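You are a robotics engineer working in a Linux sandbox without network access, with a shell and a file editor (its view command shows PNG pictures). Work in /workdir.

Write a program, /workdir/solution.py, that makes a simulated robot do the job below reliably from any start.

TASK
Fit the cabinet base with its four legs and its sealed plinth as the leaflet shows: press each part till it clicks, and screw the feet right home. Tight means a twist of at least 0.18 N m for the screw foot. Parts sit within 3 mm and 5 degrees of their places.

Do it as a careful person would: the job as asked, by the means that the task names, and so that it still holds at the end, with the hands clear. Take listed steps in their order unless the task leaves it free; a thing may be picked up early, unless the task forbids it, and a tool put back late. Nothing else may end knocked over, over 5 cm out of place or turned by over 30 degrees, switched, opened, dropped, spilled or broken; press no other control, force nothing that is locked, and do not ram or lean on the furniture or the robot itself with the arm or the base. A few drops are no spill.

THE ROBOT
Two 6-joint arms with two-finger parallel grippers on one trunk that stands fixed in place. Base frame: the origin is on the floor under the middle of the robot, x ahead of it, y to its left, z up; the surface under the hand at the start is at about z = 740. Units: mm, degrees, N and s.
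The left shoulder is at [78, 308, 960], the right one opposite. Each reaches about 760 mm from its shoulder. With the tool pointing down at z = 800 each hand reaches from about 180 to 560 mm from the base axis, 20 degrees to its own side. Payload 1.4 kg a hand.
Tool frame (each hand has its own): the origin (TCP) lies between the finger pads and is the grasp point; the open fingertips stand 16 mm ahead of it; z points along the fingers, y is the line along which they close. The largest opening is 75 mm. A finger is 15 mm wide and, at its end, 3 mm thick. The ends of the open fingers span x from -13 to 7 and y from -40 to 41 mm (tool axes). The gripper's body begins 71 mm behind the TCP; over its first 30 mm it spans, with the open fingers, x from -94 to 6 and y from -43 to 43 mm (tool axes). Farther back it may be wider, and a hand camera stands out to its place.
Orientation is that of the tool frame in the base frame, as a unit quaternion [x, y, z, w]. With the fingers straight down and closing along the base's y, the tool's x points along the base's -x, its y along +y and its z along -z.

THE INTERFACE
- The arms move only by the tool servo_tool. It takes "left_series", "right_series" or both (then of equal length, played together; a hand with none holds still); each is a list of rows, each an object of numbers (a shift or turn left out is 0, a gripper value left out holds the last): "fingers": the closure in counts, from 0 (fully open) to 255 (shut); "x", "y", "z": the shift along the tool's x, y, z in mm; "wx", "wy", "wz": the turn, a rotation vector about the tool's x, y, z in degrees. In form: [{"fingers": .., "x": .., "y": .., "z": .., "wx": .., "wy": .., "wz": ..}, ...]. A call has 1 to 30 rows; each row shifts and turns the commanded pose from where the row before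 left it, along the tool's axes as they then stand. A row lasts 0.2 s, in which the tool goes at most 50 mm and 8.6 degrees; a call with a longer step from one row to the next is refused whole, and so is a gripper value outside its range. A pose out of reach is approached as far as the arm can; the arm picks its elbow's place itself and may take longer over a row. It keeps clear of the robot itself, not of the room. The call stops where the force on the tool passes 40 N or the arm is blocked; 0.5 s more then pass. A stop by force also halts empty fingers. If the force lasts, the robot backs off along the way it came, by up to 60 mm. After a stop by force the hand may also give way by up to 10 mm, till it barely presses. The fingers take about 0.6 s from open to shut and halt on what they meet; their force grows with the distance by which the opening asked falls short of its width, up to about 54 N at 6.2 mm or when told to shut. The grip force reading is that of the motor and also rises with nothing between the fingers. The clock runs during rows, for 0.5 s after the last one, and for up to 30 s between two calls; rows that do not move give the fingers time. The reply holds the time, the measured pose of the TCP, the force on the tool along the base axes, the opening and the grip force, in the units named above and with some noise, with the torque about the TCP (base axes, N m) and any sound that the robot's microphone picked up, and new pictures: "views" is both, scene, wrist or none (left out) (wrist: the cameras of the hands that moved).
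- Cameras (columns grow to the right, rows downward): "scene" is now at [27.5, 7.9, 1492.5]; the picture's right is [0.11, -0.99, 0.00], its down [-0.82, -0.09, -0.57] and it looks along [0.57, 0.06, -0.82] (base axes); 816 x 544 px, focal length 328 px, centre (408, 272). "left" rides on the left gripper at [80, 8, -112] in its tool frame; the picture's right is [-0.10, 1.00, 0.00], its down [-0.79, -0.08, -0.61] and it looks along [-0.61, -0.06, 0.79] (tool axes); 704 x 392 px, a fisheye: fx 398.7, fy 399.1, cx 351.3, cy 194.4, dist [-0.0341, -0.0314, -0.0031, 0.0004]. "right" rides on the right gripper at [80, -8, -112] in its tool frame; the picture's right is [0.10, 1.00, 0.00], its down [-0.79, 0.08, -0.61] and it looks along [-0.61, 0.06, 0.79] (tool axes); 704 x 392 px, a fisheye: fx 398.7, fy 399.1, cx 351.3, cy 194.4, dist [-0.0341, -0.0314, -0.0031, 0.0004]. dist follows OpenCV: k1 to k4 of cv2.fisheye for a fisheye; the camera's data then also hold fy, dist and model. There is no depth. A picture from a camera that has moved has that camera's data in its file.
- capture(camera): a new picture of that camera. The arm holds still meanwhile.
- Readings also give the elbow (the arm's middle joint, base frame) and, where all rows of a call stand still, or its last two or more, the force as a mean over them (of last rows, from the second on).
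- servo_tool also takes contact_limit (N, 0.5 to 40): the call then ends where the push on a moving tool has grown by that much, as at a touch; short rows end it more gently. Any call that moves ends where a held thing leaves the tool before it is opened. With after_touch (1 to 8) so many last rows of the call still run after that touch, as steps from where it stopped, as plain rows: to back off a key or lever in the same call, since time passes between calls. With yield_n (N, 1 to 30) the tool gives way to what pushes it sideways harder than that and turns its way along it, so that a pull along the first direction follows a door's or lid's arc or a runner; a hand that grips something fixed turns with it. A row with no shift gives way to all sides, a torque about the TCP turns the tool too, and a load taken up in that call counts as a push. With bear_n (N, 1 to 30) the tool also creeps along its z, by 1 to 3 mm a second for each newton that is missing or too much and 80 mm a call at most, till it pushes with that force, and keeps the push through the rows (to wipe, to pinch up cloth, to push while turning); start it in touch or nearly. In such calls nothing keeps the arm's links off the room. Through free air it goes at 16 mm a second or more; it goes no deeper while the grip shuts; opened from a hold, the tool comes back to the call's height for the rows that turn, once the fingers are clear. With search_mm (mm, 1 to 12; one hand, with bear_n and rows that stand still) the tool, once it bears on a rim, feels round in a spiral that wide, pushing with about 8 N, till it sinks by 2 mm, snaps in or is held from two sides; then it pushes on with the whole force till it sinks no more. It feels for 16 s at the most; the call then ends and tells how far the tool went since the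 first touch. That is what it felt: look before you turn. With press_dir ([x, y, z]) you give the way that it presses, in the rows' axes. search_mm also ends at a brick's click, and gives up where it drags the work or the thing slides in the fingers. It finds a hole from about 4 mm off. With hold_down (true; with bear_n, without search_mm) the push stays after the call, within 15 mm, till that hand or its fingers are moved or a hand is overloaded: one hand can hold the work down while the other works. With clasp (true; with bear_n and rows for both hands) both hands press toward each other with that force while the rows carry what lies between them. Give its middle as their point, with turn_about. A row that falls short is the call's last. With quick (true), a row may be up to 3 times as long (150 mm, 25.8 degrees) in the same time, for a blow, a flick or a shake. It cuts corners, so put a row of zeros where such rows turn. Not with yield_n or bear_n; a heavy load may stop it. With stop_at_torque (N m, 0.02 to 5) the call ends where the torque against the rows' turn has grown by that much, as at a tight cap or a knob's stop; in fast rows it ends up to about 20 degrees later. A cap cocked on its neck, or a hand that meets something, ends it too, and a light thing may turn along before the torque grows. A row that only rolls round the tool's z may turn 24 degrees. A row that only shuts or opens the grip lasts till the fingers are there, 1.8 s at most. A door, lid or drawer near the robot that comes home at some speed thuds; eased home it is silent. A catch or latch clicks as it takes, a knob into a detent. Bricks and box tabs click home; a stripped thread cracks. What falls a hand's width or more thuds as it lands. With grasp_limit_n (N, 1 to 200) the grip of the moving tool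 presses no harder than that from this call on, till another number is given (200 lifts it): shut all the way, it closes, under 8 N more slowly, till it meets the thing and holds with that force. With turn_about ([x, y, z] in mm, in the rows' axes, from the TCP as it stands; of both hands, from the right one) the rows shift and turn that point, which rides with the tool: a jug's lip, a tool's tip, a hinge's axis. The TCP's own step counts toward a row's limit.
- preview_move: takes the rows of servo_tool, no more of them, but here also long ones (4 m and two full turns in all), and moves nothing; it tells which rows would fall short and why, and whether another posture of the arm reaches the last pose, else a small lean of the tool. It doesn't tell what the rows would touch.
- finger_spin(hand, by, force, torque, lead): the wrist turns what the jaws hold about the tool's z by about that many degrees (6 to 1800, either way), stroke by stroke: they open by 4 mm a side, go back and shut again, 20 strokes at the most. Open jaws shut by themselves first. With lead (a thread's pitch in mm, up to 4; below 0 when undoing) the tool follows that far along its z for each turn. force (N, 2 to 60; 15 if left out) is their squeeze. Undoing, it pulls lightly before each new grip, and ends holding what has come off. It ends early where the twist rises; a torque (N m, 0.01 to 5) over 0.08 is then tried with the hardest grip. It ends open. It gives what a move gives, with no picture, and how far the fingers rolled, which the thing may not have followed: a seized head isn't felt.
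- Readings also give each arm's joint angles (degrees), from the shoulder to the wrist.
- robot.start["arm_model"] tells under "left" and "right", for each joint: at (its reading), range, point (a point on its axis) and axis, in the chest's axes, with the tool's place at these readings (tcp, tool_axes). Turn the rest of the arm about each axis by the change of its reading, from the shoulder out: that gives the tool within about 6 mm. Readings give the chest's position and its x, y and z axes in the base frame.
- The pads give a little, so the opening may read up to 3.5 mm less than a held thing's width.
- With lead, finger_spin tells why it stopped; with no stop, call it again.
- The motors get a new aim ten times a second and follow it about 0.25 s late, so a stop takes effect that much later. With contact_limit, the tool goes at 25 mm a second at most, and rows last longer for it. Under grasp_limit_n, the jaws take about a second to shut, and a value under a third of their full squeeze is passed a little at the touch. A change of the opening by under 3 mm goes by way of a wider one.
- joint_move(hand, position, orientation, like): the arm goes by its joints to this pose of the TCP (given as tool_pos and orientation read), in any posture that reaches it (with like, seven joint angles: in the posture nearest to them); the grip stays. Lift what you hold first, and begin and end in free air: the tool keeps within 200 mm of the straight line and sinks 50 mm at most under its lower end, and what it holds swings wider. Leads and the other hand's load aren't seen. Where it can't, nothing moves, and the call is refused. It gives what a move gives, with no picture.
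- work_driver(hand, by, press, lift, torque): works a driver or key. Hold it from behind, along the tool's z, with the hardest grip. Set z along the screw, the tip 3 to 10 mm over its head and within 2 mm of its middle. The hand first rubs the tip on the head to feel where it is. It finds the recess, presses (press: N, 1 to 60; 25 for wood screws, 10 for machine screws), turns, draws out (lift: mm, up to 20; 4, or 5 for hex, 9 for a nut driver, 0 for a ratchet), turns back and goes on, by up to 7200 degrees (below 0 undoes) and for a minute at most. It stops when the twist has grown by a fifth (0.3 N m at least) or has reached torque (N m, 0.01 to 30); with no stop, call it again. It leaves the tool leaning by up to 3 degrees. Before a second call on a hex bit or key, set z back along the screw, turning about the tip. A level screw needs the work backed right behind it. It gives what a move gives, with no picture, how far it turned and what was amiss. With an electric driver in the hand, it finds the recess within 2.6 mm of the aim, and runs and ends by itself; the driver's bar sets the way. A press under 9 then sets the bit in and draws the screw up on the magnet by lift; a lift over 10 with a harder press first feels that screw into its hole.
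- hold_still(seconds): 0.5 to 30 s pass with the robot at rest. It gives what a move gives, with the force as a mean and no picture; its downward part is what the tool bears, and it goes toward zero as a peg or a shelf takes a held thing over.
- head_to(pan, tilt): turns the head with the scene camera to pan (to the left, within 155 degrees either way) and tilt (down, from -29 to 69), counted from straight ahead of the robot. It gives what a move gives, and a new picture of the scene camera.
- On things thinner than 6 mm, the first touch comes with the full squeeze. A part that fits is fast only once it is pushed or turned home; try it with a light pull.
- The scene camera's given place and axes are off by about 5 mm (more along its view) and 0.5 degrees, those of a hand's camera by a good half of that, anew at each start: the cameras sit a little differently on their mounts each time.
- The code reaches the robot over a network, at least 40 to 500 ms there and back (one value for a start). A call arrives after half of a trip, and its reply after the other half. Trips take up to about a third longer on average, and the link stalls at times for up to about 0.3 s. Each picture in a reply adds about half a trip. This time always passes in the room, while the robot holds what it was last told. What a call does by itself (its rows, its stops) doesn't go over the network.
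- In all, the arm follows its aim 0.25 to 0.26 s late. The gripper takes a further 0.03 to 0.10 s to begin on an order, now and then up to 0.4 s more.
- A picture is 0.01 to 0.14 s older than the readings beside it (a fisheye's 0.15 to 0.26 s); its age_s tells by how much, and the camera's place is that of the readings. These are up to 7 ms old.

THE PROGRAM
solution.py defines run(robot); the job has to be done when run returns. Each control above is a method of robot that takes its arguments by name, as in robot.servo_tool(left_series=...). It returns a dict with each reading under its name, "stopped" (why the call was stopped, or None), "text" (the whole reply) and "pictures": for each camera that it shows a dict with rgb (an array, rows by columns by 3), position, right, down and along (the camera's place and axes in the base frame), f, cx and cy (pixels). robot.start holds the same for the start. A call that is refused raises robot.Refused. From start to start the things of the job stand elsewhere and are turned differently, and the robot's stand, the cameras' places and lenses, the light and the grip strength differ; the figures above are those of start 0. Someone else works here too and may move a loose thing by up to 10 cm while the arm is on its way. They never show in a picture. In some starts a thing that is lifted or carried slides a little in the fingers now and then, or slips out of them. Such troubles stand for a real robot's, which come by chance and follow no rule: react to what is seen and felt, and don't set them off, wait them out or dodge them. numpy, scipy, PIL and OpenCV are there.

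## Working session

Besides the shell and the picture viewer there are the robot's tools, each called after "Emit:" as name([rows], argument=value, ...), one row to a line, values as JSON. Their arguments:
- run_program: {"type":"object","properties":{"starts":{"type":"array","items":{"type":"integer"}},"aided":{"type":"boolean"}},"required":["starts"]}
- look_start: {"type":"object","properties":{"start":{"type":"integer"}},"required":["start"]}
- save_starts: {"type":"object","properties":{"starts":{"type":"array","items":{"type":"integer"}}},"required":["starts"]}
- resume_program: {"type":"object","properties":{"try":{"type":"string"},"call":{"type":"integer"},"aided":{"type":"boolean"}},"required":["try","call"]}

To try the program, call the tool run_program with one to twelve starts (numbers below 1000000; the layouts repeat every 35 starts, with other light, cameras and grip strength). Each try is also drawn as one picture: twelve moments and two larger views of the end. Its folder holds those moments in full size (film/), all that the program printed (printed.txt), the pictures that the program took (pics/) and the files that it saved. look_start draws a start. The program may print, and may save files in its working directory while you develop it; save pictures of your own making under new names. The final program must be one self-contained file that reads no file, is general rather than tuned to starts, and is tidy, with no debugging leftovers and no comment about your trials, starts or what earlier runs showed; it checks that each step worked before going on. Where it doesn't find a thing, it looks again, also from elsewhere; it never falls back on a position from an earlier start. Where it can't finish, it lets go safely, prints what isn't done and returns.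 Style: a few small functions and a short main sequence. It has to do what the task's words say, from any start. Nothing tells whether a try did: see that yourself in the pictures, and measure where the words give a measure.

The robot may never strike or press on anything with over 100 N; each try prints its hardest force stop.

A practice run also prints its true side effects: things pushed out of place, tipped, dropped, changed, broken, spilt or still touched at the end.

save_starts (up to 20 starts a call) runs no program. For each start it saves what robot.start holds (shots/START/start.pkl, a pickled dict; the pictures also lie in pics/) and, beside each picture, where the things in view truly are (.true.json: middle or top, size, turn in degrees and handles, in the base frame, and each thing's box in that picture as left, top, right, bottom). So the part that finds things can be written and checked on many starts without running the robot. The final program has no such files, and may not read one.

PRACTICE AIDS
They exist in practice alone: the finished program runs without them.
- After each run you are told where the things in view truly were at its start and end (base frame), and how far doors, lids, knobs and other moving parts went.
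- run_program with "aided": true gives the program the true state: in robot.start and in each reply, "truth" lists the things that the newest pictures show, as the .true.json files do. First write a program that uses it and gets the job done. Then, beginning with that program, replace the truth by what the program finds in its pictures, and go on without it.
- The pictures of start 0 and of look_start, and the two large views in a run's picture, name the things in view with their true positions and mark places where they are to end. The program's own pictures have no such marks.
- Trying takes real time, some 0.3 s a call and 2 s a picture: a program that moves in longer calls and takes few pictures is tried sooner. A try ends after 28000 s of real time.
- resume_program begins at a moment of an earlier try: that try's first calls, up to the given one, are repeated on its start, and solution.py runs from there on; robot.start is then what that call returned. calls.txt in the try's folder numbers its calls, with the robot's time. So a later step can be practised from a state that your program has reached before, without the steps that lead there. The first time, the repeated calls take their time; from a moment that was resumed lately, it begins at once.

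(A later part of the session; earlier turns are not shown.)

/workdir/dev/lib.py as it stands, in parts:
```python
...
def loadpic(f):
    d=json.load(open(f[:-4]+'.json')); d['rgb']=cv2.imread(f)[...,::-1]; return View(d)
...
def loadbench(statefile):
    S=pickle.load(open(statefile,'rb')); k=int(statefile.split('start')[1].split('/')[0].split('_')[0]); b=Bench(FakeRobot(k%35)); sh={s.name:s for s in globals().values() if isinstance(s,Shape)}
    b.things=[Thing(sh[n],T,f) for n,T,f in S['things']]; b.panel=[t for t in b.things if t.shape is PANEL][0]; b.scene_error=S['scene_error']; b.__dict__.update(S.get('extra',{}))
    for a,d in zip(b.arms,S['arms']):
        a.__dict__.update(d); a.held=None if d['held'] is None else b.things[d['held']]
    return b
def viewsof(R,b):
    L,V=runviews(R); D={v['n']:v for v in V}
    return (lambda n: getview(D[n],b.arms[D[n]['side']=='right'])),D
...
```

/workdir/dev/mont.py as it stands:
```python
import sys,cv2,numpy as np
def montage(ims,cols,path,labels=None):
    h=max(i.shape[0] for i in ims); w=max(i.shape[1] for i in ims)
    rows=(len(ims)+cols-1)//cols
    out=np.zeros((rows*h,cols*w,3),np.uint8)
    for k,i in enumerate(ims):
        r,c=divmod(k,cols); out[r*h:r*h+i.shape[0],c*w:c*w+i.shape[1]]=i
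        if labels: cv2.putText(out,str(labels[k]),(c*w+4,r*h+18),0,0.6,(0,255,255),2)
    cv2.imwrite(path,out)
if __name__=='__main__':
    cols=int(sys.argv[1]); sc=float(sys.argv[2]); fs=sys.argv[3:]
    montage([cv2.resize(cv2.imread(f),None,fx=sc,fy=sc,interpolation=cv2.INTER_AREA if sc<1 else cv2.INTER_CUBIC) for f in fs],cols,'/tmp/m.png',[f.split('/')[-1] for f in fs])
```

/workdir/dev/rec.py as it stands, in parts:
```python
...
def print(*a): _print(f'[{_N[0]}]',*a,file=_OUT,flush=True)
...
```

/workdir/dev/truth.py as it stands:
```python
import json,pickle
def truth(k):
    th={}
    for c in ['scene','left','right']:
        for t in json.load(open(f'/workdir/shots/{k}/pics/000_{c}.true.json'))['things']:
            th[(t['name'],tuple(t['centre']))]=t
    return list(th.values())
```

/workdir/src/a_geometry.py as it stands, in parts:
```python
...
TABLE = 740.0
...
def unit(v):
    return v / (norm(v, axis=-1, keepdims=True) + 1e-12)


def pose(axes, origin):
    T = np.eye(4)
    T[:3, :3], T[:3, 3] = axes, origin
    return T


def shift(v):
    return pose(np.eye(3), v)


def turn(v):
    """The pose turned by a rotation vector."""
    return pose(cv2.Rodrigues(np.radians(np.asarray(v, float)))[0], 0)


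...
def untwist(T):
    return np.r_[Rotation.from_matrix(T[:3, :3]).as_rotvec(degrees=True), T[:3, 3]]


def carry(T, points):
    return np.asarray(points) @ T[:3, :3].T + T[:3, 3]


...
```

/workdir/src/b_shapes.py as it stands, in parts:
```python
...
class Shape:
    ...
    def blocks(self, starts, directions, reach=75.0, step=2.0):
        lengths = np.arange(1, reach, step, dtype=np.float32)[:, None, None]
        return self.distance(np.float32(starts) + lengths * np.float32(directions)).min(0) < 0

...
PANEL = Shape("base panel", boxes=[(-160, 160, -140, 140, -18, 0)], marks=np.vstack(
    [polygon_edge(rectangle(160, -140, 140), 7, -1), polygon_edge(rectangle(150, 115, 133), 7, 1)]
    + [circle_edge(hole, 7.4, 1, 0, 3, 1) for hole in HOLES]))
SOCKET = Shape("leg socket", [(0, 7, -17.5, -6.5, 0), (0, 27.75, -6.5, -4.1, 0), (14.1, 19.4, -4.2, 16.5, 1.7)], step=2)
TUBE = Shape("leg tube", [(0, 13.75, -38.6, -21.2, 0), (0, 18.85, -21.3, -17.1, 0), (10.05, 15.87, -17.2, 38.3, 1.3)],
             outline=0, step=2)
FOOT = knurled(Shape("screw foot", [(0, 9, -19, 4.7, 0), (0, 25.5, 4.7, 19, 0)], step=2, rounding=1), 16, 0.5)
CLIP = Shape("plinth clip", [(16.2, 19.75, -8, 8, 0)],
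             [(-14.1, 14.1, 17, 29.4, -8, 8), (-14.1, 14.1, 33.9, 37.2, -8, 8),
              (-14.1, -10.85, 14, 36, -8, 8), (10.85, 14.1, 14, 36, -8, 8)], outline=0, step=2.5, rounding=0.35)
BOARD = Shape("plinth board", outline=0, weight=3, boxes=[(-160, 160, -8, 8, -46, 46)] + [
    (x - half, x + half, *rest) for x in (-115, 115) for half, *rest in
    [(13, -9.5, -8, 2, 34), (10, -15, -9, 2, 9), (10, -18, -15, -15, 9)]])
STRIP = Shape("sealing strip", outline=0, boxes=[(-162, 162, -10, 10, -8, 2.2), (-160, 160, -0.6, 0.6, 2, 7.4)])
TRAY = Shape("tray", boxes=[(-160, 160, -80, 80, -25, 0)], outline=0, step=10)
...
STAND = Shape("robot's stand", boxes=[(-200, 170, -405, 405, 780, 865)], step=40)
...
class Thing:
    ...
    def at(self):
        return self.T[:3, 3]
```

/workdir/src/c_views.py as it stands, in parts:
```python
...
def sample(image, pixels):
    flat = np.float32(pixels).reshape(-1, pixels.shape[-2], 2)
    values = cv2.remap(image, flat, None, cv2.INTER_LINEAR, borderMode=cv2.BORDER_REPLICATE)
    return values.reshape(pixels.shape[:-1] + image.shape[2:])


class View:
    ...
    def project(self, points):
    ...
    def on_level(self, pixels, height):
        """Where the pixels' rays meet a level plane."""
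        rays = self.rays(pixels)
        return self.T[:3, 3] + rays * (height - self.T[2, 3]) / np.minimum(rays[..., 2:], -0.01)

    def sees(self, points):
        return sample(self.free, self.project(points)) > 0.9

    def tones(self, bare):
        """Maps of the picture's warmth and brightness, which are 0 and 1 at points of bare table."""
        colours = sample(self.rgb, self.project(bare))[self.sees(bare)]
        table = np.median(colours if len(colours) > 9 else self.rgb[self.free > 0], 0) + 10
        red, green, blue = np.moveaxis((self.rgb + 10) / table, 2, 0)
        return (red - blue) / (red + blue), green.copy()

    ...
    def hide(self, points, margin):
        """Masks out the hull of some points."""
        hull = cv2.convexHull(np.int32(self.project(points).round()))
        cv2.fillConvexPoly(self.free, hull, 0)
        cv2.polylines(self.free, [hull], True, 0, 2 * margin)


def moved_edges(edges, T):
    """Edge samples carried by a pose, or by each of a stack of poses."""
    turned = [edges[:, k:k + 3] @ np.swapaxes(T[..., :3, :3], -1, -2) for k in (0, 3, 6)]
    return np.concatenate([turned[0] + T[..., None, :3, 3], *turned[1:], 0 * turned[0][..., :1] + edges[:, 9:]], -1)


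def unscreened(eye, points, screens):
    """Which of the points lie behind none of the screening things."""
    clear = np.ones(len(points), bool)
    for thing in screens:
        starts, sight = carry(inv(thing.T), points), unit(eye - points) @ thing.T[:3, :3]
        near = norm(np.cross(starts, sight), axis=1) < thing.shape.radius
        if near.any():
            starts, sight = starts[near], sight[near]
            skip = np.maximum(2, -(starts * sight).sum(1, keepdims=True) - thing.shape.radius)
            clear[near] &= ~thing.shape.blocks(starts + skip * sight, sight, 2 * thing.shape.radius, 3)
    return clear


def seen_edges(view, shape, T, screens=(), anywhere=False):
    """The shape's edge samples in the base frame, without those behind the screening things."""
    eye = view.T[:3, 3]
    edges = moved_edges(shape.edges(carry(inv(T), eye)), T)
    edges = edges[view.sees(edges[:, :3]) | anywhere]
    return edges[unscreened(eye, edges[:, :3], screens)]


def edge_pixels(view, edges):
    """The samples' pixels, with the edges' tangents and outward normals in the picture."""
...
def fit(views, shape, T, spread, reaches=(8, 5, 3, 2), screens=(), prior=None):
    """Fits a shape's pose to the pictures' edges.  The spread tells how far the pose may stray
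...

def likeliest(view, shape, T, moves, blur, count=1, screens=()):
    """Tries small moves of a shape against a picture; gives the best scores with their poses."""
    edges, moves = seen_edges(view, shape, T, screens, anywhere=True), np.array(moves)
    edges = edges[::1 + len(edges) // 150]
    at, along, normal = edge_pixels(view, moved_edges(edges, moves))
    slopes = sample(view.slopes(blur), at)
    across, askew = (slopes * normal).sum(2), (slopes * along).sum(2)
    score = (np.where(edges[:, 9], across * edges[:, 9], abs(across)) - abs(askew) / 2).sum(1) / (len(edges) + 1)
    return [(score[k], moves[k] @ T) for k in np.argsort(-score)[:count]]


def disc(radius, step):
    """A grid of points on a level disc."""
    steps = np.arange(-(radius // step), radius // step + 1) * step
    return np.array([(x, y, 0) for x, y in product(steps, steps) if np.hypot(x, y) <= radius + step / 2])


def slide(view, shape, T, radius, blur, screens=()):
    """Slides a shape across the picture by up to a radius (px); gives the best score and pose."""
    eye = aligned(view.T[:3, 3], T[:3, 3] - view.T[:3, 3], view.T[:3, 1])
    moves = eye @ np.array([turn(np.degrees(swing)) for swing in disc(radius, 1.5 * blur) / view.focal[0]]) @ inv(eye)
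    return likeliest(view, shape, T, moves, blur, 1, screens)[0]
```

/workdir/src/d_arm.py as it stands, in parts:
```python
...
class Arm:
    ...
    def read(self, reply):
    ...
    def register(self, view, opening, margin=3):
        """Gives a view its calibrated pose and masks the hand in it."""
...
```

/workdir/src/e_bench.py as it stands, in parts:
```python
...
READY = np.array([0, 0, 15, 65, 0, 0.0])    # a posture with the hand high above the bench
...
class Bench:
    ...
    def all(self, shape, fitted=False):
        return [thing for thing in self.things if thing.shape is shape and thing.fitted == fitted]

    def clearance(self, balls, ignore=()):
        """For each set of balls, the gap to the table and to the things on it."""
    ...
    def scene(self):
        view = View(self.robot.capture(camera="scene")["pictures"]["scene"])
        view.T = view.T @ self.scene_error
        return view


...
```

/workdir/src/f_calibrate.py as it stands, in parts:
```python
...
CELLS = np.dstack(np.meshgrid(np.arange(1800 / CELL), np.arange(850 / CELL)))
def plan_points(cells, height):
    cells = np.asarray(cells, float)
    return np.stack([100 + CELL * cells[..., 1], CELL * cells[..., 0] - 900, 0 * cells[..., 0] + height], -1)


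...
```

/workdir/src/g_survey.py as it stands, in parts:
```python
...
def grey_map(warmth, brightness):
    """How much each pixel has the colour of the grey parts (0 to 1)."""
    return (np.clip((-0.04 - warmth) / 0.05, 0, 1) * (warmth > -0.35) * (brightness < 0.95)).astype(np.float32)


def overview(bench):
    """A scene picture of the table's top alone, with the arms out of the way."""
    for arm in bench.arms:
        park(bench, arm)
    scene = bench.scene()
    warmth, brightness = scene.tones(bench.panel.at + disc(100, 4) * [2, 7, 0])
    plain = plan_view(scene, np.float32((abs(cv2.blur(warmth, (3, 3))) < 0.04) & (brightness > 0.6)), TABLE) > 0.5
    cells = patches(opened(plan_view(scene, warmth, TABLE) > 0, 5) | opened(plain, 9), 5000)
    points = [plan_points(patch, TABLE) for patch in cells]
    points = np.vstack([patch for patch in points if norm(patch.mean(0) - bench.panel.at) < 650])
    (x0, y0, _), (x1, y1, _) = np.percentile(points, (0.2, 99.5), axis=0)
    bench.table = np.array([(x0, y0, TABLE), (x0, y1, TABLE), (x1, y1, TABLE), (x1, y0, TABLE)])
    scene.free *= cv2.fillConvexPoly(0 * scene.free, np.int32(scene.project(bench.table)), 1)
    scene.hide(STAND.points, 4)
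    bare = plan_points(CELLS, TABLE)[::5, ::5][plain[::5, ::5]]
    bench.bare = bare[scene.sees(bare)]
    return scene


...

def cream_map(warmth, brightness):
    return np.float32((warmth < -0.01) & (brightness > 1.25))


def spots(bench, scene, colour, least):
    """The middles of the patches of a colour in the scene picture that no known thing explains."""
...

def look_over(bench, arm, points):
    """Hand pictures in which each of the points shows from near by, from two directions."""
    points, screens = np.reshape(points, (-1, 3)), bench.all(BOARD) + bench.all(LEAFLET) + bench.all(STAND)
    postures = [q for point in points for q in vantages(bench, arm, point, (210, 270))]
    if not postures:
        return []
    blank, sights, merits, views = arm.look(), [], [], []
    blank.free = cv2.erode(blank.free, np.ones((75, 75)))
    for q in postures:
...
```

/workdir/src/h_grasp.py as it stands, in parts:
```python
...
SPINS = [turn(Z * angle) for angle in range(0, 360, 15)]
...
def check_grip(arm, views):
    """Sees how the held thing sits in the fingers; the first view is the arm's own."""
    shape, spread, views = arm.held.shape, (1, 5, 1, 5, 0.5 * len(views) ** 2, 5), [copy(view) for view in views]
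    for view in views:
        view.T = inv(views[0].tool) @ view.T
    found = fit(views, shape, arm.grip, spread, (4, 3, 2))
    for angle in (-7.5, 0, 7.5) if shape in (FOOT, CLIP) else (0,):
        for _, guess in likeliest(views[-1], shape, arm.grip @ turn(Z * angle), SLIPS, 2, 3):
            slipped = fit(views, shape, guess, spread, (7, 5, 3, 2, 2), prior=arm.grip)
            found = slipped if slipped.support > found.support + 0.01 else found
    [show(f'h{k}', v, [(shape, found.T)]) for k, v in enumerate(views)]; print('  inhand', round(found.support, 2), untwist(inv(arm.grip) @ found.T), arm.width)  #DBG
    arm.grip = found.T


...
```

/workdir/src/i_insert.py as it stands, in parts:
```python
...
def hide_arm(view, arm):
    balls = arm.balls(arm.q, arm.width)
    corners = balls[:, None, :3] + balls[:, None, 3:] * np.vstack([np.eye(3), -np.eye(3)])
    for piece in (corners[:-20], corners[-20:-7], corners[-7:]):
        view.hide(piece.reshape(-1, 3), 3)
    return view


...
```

```bash
cd /workdir && ls runs/024_start3 runs/024_start3/pics | head -100 | tr '\n' ' '; cat runs/024_start3/log.txt | cut -c1-250; cat dev/t36.py dev/t37.py dev/mr.py; python3 -c "
import sys; sys.path.insert(0,'dev')
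from truth import truth
for t in truth(3): print(t)"
```

```text
runs/024_start3: calls.txt film film.png log.pkl log.txt pics printed.txt solution.py state0049.pkl  runs/024_start3/pics: 000_left.json 000_left.png 000_right.json 000_right.png 000_scene.json 000_scene.png 004_scene.json 004_scene.png 008_left.json 008_left.png 010_left.json 010_left.png 013_left.json 013_left.png 016_left.json 016_left.png 018_left.json 018_left.png 021_left.json 021_left.png 023_left.json 023_left.png 026_left.json 026_left.png 028_left.json 028_left.png 031_left.json 031_left.png 038_right.json 038_right.png 040_right.json 040_right.png 043_right.json 043_right.png 046_right.json 046_right.png 048_right.json 048_right.png 051_right.json 051_right.png 053_right.json 053_right.png 056_right.json 056_right.png 058_right.json 058_right.png 061_right.json 061_right.png 064_scene.json 064_scene.png 065_left.json 065_left.png 068_left.json 068_left.png 070_left.json 070_left.png 073_left.json 073_left.png 075_left.json 075_left.png 077_left.json 077_left.png 080_left.json 080_left.png 082_left.json 082_left.png 084_left.json 084_left.png 087_left.json 087_left.png 089_left.json 089_left.png 092_right.json 092_right.png 094_right.json 094_right.png 097_right.json 097_right.png 099_right.json 099_right.png 101_right.json 101_right.png 105_right.json 105_right.png 107_right.json 107_right.png 109_right.json 109_right.png [36]    >> ["right hand out of reach, approached as far as the arm can: row 15 (row 15: the arm would meet the robot's body; short by 4.0 mm and 1.0 degrees)"] None
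[48] calib [1.9 1.9 1.1 3.4 2.7 1.3 1.1 1.3 1.1 1.3 2.2 1.1 1.5 2.7 8.5 1.9 2.1 2.  1.9 1.3] [  0.    0.  -88.1 319.1 -52.  758. ]
[49] [[492.0, -268.0], [362.0, -368.0], [370.0, 254.0], [640.0, 256.0], [376.0, -564.0], [226.0, -600.0], [258.0, 406.0], [282.0, -230.0], [210.0, -554.0], [556.0, -168.0], [302.0, 184.0], [340.0, 310.0], [510.0, -154.0], [224.0, 190.0], [174.0, -692
[70] looked left 16 326 10 [0 0 0 0 0 0 1 1 2 0 0 0 0 0 0 0]
[96] looked right 18 578 11 [0 0 0 0 0 0 0 0 0 0 0 0 0 0 0 0 0 0]
[97] real 293.68852734565735 cpu 16.279847255 pics 43
from lib import *
import lib
from truth import truth
import time
ims=[]; lib.park=lambda *a:0
for f in sys.argv[1:]:
    k=int(f.split('start')[1].split('/')[0].split('_')[0])%35
    b=Bench(FakeRobot(k)); b.scene=lambda:loadpic(f); b.panel=Thing(PANEL,find_panel(b.scene())); t0=time.time(); v=overview(b)
    find_furnishings(b,v); F=[find_long(b,v,s) for s in (BOARD,STRIP)]
    print(k,round(time.time()-t0,1),[untwist(x)[2:].round().tolist() for x in F],[(t['yaw'],t['centre']) for t in truth(k) if 'board' in t['name'] or 'seal' in t['name']])
    im=np.ascontiguousarray(np.uint8(v.rgb[...,::-1])); im[...,0]=np.maximum(im[...,0],255*grey_map(*v.tones(b.bare))*v.free)
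    for s,T in [(t.shape,t.T) for t in b.things]+[(BOARD,F[0]),(STRIP,F[1])]:
        for u in v.project(seen_edges(v,s,T)[::1+2*(s.step<5),:3]): cv2.circle(im,tuple(int(x*8) for x in u),7,(0,0,255),-1,cv2.LINE_AA,3)
    cv2.polylines(im,[np.int32(v.project(b.table))],True,(0,255,0)); ims.append(im[120:480])
montage(ims,2,'/tmp/m.png',['']*len(ims))
from lib import *
import lib,time
lib.park=lambda *a:0
for R in ('014_start2','014_start6','014_start17'):
    R='../runs/'+R; b=loadbench(sorted(glob.glob(R+'/state*.pkl'))[0]); b.things=b.things[:2]
    def sc_():
        v=loadpic(R+'/pics/004_scene.png'); v.T=v.T@b.scene_error; return v
    b.scene=sc_; sc=overview(b); find_furnishings(b,sc)
    L=[Thing(s,find_long(b,sc,s)) for s in (BOARD,STRIP)]; b.things+=L; print([untwist(t.T)[2:] for t in L])
    P=spots(b,sc,grey_map,.25); C=spots(b,sc,cream_map,.25); print(len(P),np.array(C).tolist()); P+=C
    P+=[carry(t.T,(x,0,t.shape.top+22)) for t in L for x in (-140,140)]
    for a in b.arms: a.q=READY+[75*a.outward,0,0,0,0,0]; a.held=None
    for a in b.arms:
        def look():
            v=loadpic(R+f'/pics/000_{a.side}.png'); v.q=a.q; return a.register(v,75)
        def trav(b,a,q,o): a.q=q
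        a.look=look; lib.travel=trav; t0=time.time(); look_over(b,a,[p for p in P if p[1]*a.outward>0]); print(time.time()-t0); a.q=READY+[75*a.outward,0,0,0,0,0]
import sys,cv2
from mont import montage
cols=int(sys.argv[1]); sc=float(sys.argv[2]); fs=sys.argv[3:]
def ld(f):
    i=cv2.imread(f)
    if 'left' in f or 'right' in f: i=i[::-1,::-1]
    return cv2.resize(i,None,fx=sc,fy=sc,interpolation=cv2.INTER_AREA if sc<1 else cv2.INTER_CUBIC)
montage([ld(f) for f in fs],cols,'/tmp/m.png',[f.split('/')[-1] for f in fs])
{'name': 'cabinet base panel', 'centre': [329.0, -52.0, 749.0], 'size': [320.0, 280.0, 18.0], 'yaw': -88.0, 'tilt': 0, 'foot_top_z': [740.0, 758.0], 'box': [368, -67, 677, 207]}
{'name': 'plinth clip', 'centre': [455.0, 171.0, 773.0], 'size': [40.0, 57.0, 16.0], 'yaw': 33.0, 'tilt': 0, 'foot_top_z': [765.0, 781.0], 'box': [612, 193, 644, 227]}
{'name': 'plinth clip', 'centre': [412.0, -284.0, 773.0], 'size': [40.0, 57.0, 16.0], 'yaw': -100.0, 'tilt': 0, 'foot_top_z': [765.0, 781.0], 'box': [286, 112, 329, 171]}
{'name': 'plinth board', 'centre': [392.0, -455.0, 792.0], 'size': [320.0, 26.0, 92.0], 'yaw': -178.0, 'tilt': 0, 'foot_top_z': [746.0, 838.0], 'box': [66, -55, 205, 250]}
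{'name': 'leg socket', 'centre': [267.0, 418.0, 757.0], 'size': [56.0, 56.0, 35.0], 'yaw': -122.0, 'tilt': 0, 'foot_top_z': [740.0, 775.0], 'box': [718, 106, 740, 144]}
{'name': 'leg tube', 'centre': [214.0, 176.0, 786.0], 'size': [38.0, 38.0, 78.0], 'yaw': -92.0, 'tilt': 0, 'foot_top_z': [747.0, 825.0], 'box': [669, 39, 716, 91]}
{'name': 'screw foot', 'centre': [377.0, 257.0, 762.0], 'size': [52.0, 52.0, 38.0], 'yaw': -92.0, 'tilt': 0, 'foot_top_z': [743.0, 781.0], 'box': [665, 153, 683, 188]}
{'name': 'leg socket', 'centre': [291.0, -235.0, 769.0], 'size': [56.0, 56.0, 35.0], 'yaw': -175.0, 'tilt': 10, 'foot_top_z': [747.0, 791.0], 'box': [339, -3, 400, 56]}
{'name': 'leg tube', 'centre': [225.0, -567.0, 779.0], 'size': [38.0, 38.0, 78.0], 'yaw': -123.0, 'tilt': 0, 'foot_top_z': [740.0, 818.0], 'box': [26, -60, 103, 11]}
{'name': 'screw foot', 'centre': [372.0, -366.0, 762.0], 'size': [52.0, 52.0, 38.0], 'yaw': -88.0, 'tilt': 0, 'foot_top_z': [743.0, 781.0], 'box': [200, 70, 256, 126]}
{'name': 'leg socket', 'centre': [353.0, 318.0, 764.0], 'size': [56.0, 56.0, 35.0], 'yaw': -63.0, 'tilt': 115, 'foot_top_z': [726.0, 802.0]}
{'name': 'leg tube', 'centre': [294.0, 174.0, 786.0], 'size': [38.0, 38.0, 78.0], 'yaw': -92.0, 'tilt': 0, 'foot_top_z': [747.0, 825.0], 'box': [655, 92, 698, 136]}
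{'name': 'screw foot', 'centre': [648.0, 257.0, 759.0], 'size': [52.0, 52.0, 38.0], 'yaw': -2.0, 'tilt': 0, 'foot_top_z': [740.0, 778.0], 'box': [593, 281, 621, 312]}
{'name': 'leg socket', 'centre': [508.0, -271.0, 760.0], 'size': [56.0, 56.0, 35.0], 'yaw': -55.0, 'tilt': 32, 'foot_top_z': [725.0, 796.0], 'box': [290, 196, 337, 230]}
{'name': 'leg tube', 'centre': [534.0, -157.0, 779.0], 'size': [38.0, 38.0, 78.0], 'yaw': 121.0, 'tilt': 0, 'foot_top_z': [740.0, 818.0], 'box': [388, 217, 425, 277]}
{'name': 'screw foot', 'centre': [388.0, -562.0, 759.0], 'size': [52.0, 52.0, 38.0], 'yaw': -69.0, 'tilt': 0, 'foot_top_z': [740.0, 778.0], 'box': [56, 80, 99, 133]}
```

```bash
cd /workdir/dev && cat > ds.py <<'EOF'
from lib import *
import lib,time
from truth import truth
KS=[3,4,10,12,19,22,24,28,29,30,31,34]
SH={s.name:s for s in (SOCKET,TUBE,FOOT,CLIP,BOARD,STRIP)}; SH['plinth seal']=STRIP
def load(k,run='024'):
    R=f'/workdir/runs/{run}_start{k}'; b=loadbench(sorted(glob.glob(R+'/state*.pkl'))[0])
    f=sorted(glob.glob(R+'/pics/*scene.png'))[2]
    def sc_():
        v=loadpic(f); v.T=v.T@b.scene_error; return v
    b.scene=sc_; p=lib.park; lib.park=lambda *a:0; sc=overview(b); lib.park=p
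    get,D=viewsof(R,b); V=[get(n) for n in sorted(D)]
    for v in V: v.side=D[v.n]['side']
    return b,sc,V[:20],V[20:]
EOF
cat > t38.py <<'EOF'
from ds import *
ims=[]
for k in map(int,sys.argv[1:]):
    b,v,C,V=load(k); F=[t.T for t in b.things if t.shape in(BOARD,STRIP)]
    print(k,[untwist(x)[2:].round().tolist() for x in F],[(t['yaw'],t['centre']) for t in truth(k) if 'board' in t['name'] or 'seal' in t['name']], (b.panel.at[:2]-[t['centre'][:2] for t in truth(k) if 'panel' in t['name']][0]).round())
    im=np.ascontiguousarray(np.uint8(v.rgb[...,::-1]))
    for s,T in [(t.shape,t.T) for t in b.things]:
        for u in v.project(seen_edges(v,s,T)[::1+2*(s.step<5),:3]): cv2.circle(im,tuple(int(x*8) for x in u),5,(0,0,255),-1,cv2.LINE_AA,3)
    for P,c in((spots(b,v,grey_map,.25),(0,255,0)),(spots(b,v,cream_map,.25),(255,0,255))):
        for u in P: cv2.circle(im,tuple(int(x) for x in v.project(u)),9,c,1)
    cv2.polylines(im,[np.int32(v.project(b.table))],True,(0,255,0)); ims.append(im[120:480])
montage(ims,2,'/tmp/m.png',sys.argv[1:])
EOF
python3 t38.py 3 4 10 12 19 22
```

```text
3 [[2.0, 380.0, -460.0, 790.0], [0.0, 388.0, 352.0, 748.0]] [(-178.0, [392.0, -455.0, 792.0])] [-10.   0.]
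4 [[12.0, 397.0, -632.0, 790.0], [-2.0, 380.0, 300.0, 748.0]] [(11.0, [414.0, -647.0, 786.0])] [-12.   1.]
10 [[0.0, 356.0, -460.0, 790.0], [21.0, 411.0, 385.0, 748.0]] [(-180.0, [357.0, -457.0, 792.0])] [-3. -1.]
12 [[-17.0, 372.0, -443.0, 790.0], [-7.0, 375.0, 399.0, 748.0]] [(163.0, [371.0, -443.0, 792.0])] [-1.  2.]
19 [[-21.0, 446.0, -459.0, 790.0], [0.0, 400.0, 400.0, 748.0]] [(160.0, [453.0, -456.0, 792.0])] [ 1. -2.]
22 [[-11.0, 427.0, -503.0, 790.0], [2.0, 384.0, 304.0, 748.0]] [(168.0, [432.0, -503.0, 792.0])] [-9.  2.]
```

View /tmp/m.png

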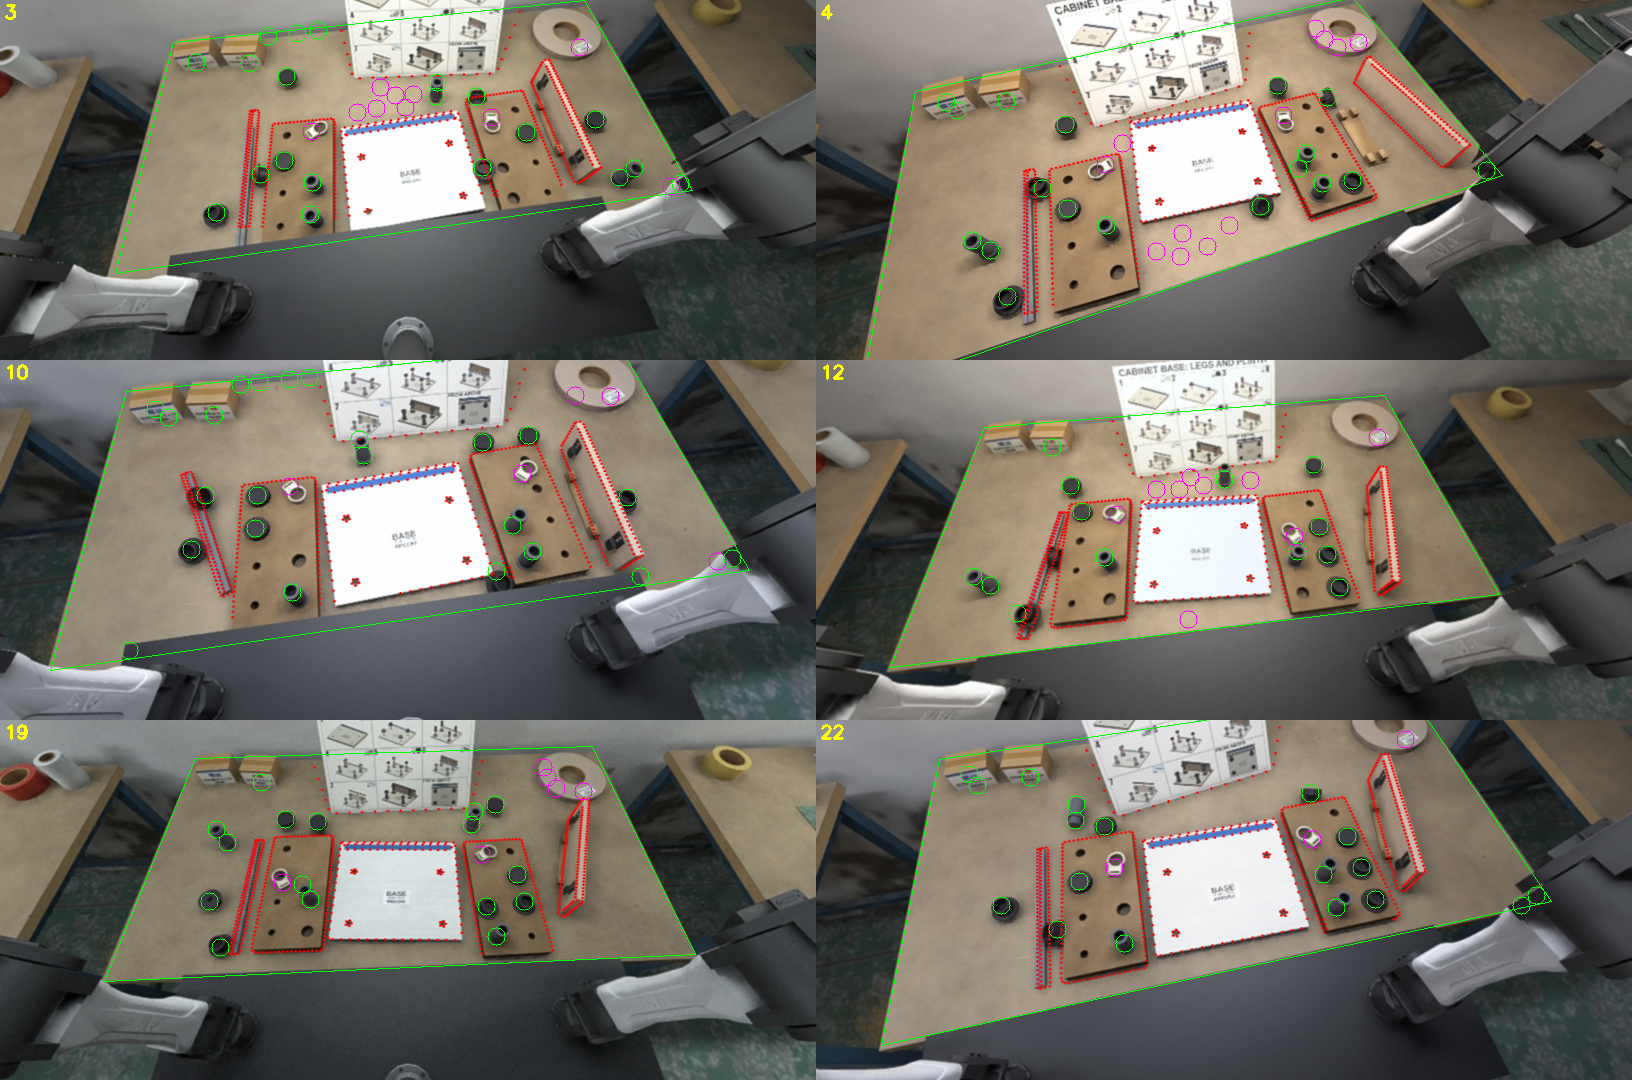

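```bash
cd /workdir/dev && cat > t39.py <<'EOF'
from ds import *
k=int(sys.argv[1]); b,v,C,V=load(k); ims=[]; N=[]
for w in V[int(sys.argv[2]):int(sys.argv[3])]:
    im=np.uint8((w.rgb[::-1,::-1,::-1]/255)**.7*255); t=w.tones(b.bare); g=grey_map(*t)*w.free; c=cream_map(*t)*w.free
    m=np.dstack([g*255,g*255,c*255]).astype(np.uint8)[::-1,::-1]
    ims+=[cv2.resize(im,None,fx=.57,fy=.57,interpolation=cv2.INTER_AREA),cv2.resize(m,None,fx=.57,fy=.57,interpolation=cv2.INTER_AREA)]; N+=[str(w.n),'']
montage(ims,4,'/tmp/m.png',N)
EOF
python3 t39.py 3 1 11; python3 -c "
from truth import truth
print([[t['centre'][2] for t in truth(k) if 'clip' in t['name']] for k in range(35)])"
```

```text
[[773.0, 773.0], [773.0, 773.0], [773.0, 773.0], [773.0, 773.0], [773.0, 773.0], [773.0, 773.0], [773.0, 773.0], [773.0, 773.0], [773.0, 773.0], [773.0, 773.0], [773.0, 773.0], [773.0, 773.0], [773.0, 773.0], [773.0, 773.0], [773.0, 773.0], [773.0, 773.0], [773.0, 773.0], [773.0, 773.0], [773.0, 773.0], [773.0, 773.0], [773.0, 773.0], [773.0, 773.0], [773.0, 773.0], [773.0, 773.0], [773.0, 773.0], [773.0, 773.0], [773.0, 773.0], [773.0, 773.0], [773.0, 773.0], [773.0, 773.0], [773.0, 773.0], [773.0, 773.0], [773.0, 773.0], [773.0, 773.0], [773.0, 773.0]]
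```

View /tmp/m.png

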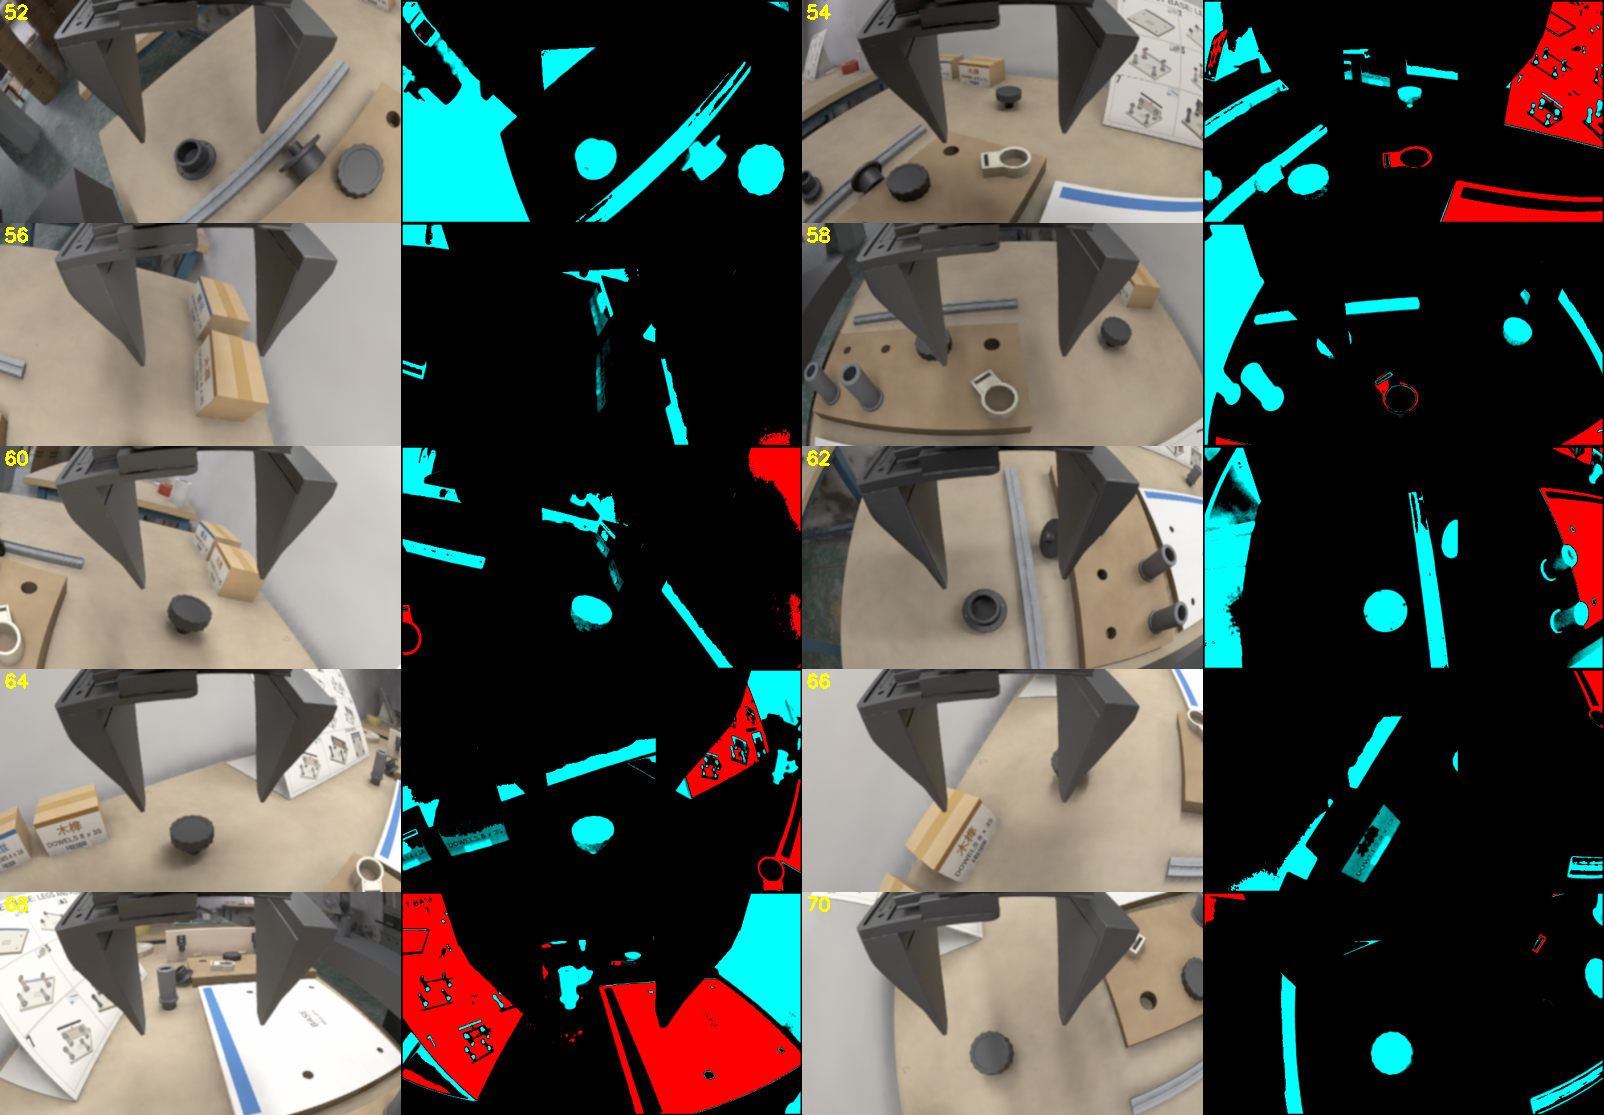

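```bash
cd /workdir && python3 - <<'EOF'
import re
p='src/c_views.py'; s=open(p).read()
a=s.index('def unscreened'); b=s.index('def seen_edges')
s=s[:a]+'''def unscreened(eye, points, screens):
    """Which of the points lie behind none of the screening things."""
    clear = np.ones(len(points), bool)
    for thing in screens:
        starts, sight, radius = carry(inv(thing.T), points), unit(eye - points) @ thing.T[:3, :3], thing.shape.radius
        near = clear & (norm(np.cross(starts, sight), axis=1) < radius)
        if near.any():
            starts, sight = starts[near], sight[near]
            skip = np.maximum(2, -(starts * sight).sum(1, keepdims=True) - radius)
            clear[near] = ~thing.shape.blocks(starts + skip * sight, sight, 2 * radius, 2 + radius / 50)
    return clear


'''+s[b:]
a=s.index('def likeliest'); b=s.index('def disc')
s=s[:a]+'''def likeliest(views, shape, T, moves, blur, count=1, screens=()):
    """Tries small moves of a shape against pictures; gives the best scores with their poses."""
    moves, score = np.array(moves), 0
    for view in views:
        edges = seen_edges(view, shape, T, screens, anywhere=True)
        edges = edges[::1 + len(edges) // 150]
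        at, along, normal = edge_pixels(view, moved_edges(edges, moves))
        slopes = sample(view.slopes(blur), at) if len(edges) else at
        across, askew = (slopes * normal).sum(2), (slopes * along).sum(2)
        score += (np.where(edges[:, 9], across * edges[:, 9], abs(across)) - abs(askew) / 2).sum(1) / (len(edges) + 1)
    return [(score[k], moves[k] @ T) for k in np.argsort(-score)[:count]]


'''+s[b:]
s=s.replace('return likeliest(view, shape','return likeliest([view], shape')
open(p,'w').write(s)
p='src/h_grasp.py'; s=open(p).read(); s=s.replace('likeliest(views[-1],','likeliest(views[-1:],'); open(p,'w').write(s)
p='src/g_survey.py'; s=open(p).read()
a=s.index('def cream_map'); b=s.index('def look_over')
s=s[:a]+'''def dark_map(warmth, brightness):
    return grey_map(warmth, brightness) * np.clip((0.85 - brightness) / 0.2, 0, 1)


def cream_map(warmth, brightness):
    around = cv2.morphologyEx(brightness, cv2.MORPH_OPEN, np.ones((25, 25)))
    return np.float32(cv2.dilate(np.uint8((warmth < -0.01) & (brightness > np.maximum(around + 0.3, 1.05))), None))


def screens_of(bench):
    return [thing for thing in bench.things if thing.shape not in (TRAY, PANEL)]


def spots(bench, views, colour, least, unseen):
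    """The places where the pictures show a colour that no known thing explains, the clearest first.
    What no picture shows counts as having the colour to some degree."""
    cells = plan_points(CELLS[::3, ::3], TABLE + 28)
    on_table = ((cells > bench.table[0]) & (cells < bench.table[2] - 10))[..., :2].all(2)
    screens = screens_of(bench) + [bench.panel] * (colour is cream_map)
    empty = bench.clearance(np.dstack([cells, 0 * on_table])[:, :, None], bench.all(TRAY)) > 5
    total, weight = 0.01 * unseen * (on_table & empty), np.full(on_table.shape, 0.01)
    for view in views:
        pixels, eye = view.project(cells), view.T[:3, 3]
        clear = on_table & view.sees(cells) & (unit(eye - cells)[..., 2] > 0.5)
        clear[clear] = unscreened(eye, view.on_level(pixels[clear], TABLE), screens)
        total, weight = total + clear * sample(colour(*view.tones(bench.bare)), pixels), weight + clear
    plan, found = cv2.blur(empty * total / weight, (5, 5)), []
    while plan.max() > least:
        at = cv2.minMaxLoc(plan)[3]
        found.append(np.r_[cells[at[::-1]], plan.max()])
        cv2.circle(plan, at, 8, 0, -1)
    return found


def sphere(count):
    """Poses whose z axes point evenly in all directions."""
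    return [turn(Z * 137.5 * k) @ turn(Y * np.degrees(np.arccos(1 - 2 * k / (count - 1)))) for k in range(count)]


def standing(shape, T, point):
    """The pose with these axes that rests on the table under a point."""
    return pose(T[:3, :3], [*point[:2], TABLE - (shape.points @ T[2, :3]).min()])


def borne_out(views, shape, T, screens):
    """Fits a pose to several views; its support allows for their being a little out of register."""
    found = fit(views, shape, T, (12, 12, 12, 8, 8, 8), (10, 7, 5, 4, 3), screens)
    supports = [fit([view], shape, found.T, (1, 1, 1, 1, 1, 1), (4, 2), screens).support for view in views]
    counts = [1 + len(seen_edges(view, shape, found.T, screens)) for view in views]
    return np.average(supports, weights=counts), Thing(shape, found.T)


def identify(bench, views, point, shapes):
    """The part that the nearest views show at a point, or None."""
    screens = screens_of(bench)
    around = point + disc(20, 10)

    def merit(view):
        return np.mean(view.sees(around) & unscreened(view.T[:3, 3], around, screens)) ** 2 / norm(view.T[:3, 3] - point)

    views = [view for view in sorted(views, key=merit)[-3:] if merit(view) > 1 / 600]
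    best = 0, None
    for stances in [SPINS] if CLIP in shapes else ([np.eye(4)], sphere(60)):
        if len(views) < 2 or best[0] > 0.58:
            break
        moves = [shift(step + up * Z) for step in disc(20, 4) for up in range(0, 25, 6)]
        guesses = [(*guess, shape) for shape, T in product(shapes, stances)
                   for guess in likeliest(views, shape, standing(shape, T, point), moves, 3, 1, screens)]
        for _, T, shape in sorted(guesses, key=lambda guess: guess[0])[-8:]:
            best = max(best, borne_out(views, shape, T, screens), key=lambda found: found[0])
    return best, views


'''+s[b:]
s=s.replace('''    scene.hide(STAND.points, 4)
''','''    scene.hide(STAND.points, 4)
    for arm in bench.arms:
        hide_arm(scene, arm)
''')
open(p,'w').write(s)
p='dev/ds.py'; s=open(p).read()
s=s.replace("    b.scene=sc_;","    for a in b.arms: a.q=READY+[75*a.outward,0,0,0,0,0]\n    b.scene=sc_;")
open(p,'w').write(s)
EOF
cd dev; cat > t40.py <<'EOF'
from ds import *
for k in KS:
    b,v,C,V=load(k); TT=[t for t in truth(k) if t['name'] in SH and SH[t['name']].rings]; t0=time.time()
    for col in dark_map,cream_map:
        P=spots(b,[v],col,.2,0); T=[t for t in TT if ('clip' in t['name'])==(col is cream_map)]; c=np.array([t['centre'][:2] for t in T]); d=norm(np.array(P)[:,None,:2]-c,axis=2)
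        print(k,len(T),'true',np.sort([max([p[3] for p,x in zip(P,dd) if x<45],default=0) for dd in d.T])[:4],'false',[np.round(p[[0,1,3]]*[1,1,100]).astype(int).tolist() for p,x in zip(P,d.min(1)) if x>45][:6],round(time.time()-t0,1))
EOF
python3 t40.py
```

```text
3 12 true [0.61 0.8  0.9  0.91] false [[814, -660, 68], [178, -696, 65], [754, 534, 49], [814, -576, 49], [814, -504, 48], [808, -708, 39]] 0.1
3 2 true [0.9  0.96] false [[742, -558, 99], [652, -534, 99], [754, -636, 99], [616, -618, 99], [640, -666, 99], [682, -690, 99]] 0.2
4 12 true [0.64 0.73 0.81 0.82] false [[802, 486, 50], [862, -708, 46], [856, -606, 36], [856, -660, 26], [862, 420, 25], [760, 462, 25]] 0.1
4 2 true [0.9  0.97] false [[694, -582, 99], [718, -732, 99], [748, -582, 99], [766, -738, 99], [790, -696, 99], [802, -630, 99]] 0.2
10 12 true [0.56 0.68 0.75 0.79] false [[184, -696, 98], [820, -648, 47], [754, 534, 46], [172, -486, 39], [814, -570, 32], [166, 480, 29]] 0.1
10 2 true [0.9  0.91] false [[688, -516, 99], [694, -690, 99], [736, -522, 99], [754, -648, 99], [766, -576, 99], [796, -624, 99]] 0.1
12 12 true [0.4  0.67 0.73 0.77] false [[868, -612, 39], [808, 588, 35], [868, -468, 35], [874, -564, 29], [874, -420, 22], [358, -234, 21]] 0.1
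12 2 true [0.93 0.95] false [[724, -468, 99], [778, -468, 99], [814, -504, 99], [790, -600, 99], [820, -552, 99], [676, -570, 99]] 0.1
19 12 true [0.89 0.95 0.95 0.96] false [[820, 582, 37], [868, -504, 27], [400, 252, 26], [874, -456, 24], [874, 336, 23]] 0.1
19 2 true [0.89 0.95] false [[760, -648, 99], [310, 420, 99], [670, -552, 99], [682, -600, 99], [688, -504, 99], [736, -498, 99]] 0.1
22 12 true [0.78 0.85 0.87 0.93] false [[196, -714, 55], [856, -606, 44], [856, -690, 42], [802, 486, 41], [862, -738, 37], [862, -558, 34]] 0.1
22 2 true [0.88 0.96] false [[802, -612, 99], [670, -672, 99], [676, -618, 99], [718, -702, 99], [718, -594, 99], [760, -564, 99]] 0.1
24 12 true [0.82 0.86 0.94 0.99] false [[190, -684, 90], [814, -654, 40], [808, -516, 39], [754, 540, 37], [748, 588, 26], [814, -468, 25]] 0.1
24 2 true [0.89 0.9 ] false [[664, -522, 99], [718, -522, 99], [766, -576, 99], [628, -612, 99], [634, -564, 99], [658, -654, 99]] 0.2
28 12 true [0.78 0.85 0.87 0.91] false [[856, 582, 41], [814, 558, 30], [862, 630, 25], [802, 432, 21]] 0.1
28 2 true [0.91 0.95] false [[850, -516, 99], [730, -600, 99], [838, -600, 99], [712, -552, 99], [730, -504, 99], [766, -636, 99]] 0.2
29 12 true [0.87 0.88 0.91 0.92] false [[448, 252, 42], [862, 588, 41], [820, 558, 25], [412, -252, 24], [868, 636, 22]] 0.1
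29 2 true [0.91 0.94] false [[850, -504, 99], [868, -588, 99], [790, -636, 99], [844, -636, 99], [730, -570, 99], [736, -522, 99]] 0.1
30 12 true [0.   0.91 0.92 0.94] false [[580, -774, 84], [328, -540, 52], [856, 336, 47], [808, 186, 39], [808, 318, 27]] 0.1
30 2 true [0.93 0.95] false [[766, -720, 99], [820, -720, 99], [856, -834, 99], [856, -756, 99], [718, -822, 99], [724, -762, 99]] 0.1
31 12 true [0.59 0.77 0.8  0.89] false [[868, -612, 78], [868, -510, 62], [874, -462, 55], [874, -564, 53], [454, -264, 48], [814, 588, 45]] 0.1
31 2 true [0.87 0.91] false [[676, -564, 99], [694, -504, 99], [736, -474, 99], [778, -498, 99], [826, -504, 99], [790, 420, 97]] 0.2
34 12 true [0.8  0.84 0.92 0.94] false [[862, -696, 48], [862, -594, 39], [808, 492, 34], [862, 264, 25], [196, -708, 25], [868, -648, 25]] 0.1
34 2 true [0.97 0.99] false [[808, -678, 99], [730, -732, 99], [664, -654, 99], [682, -600, 99], [688, -702, 99], [724, -576, 99]] 0.2
```

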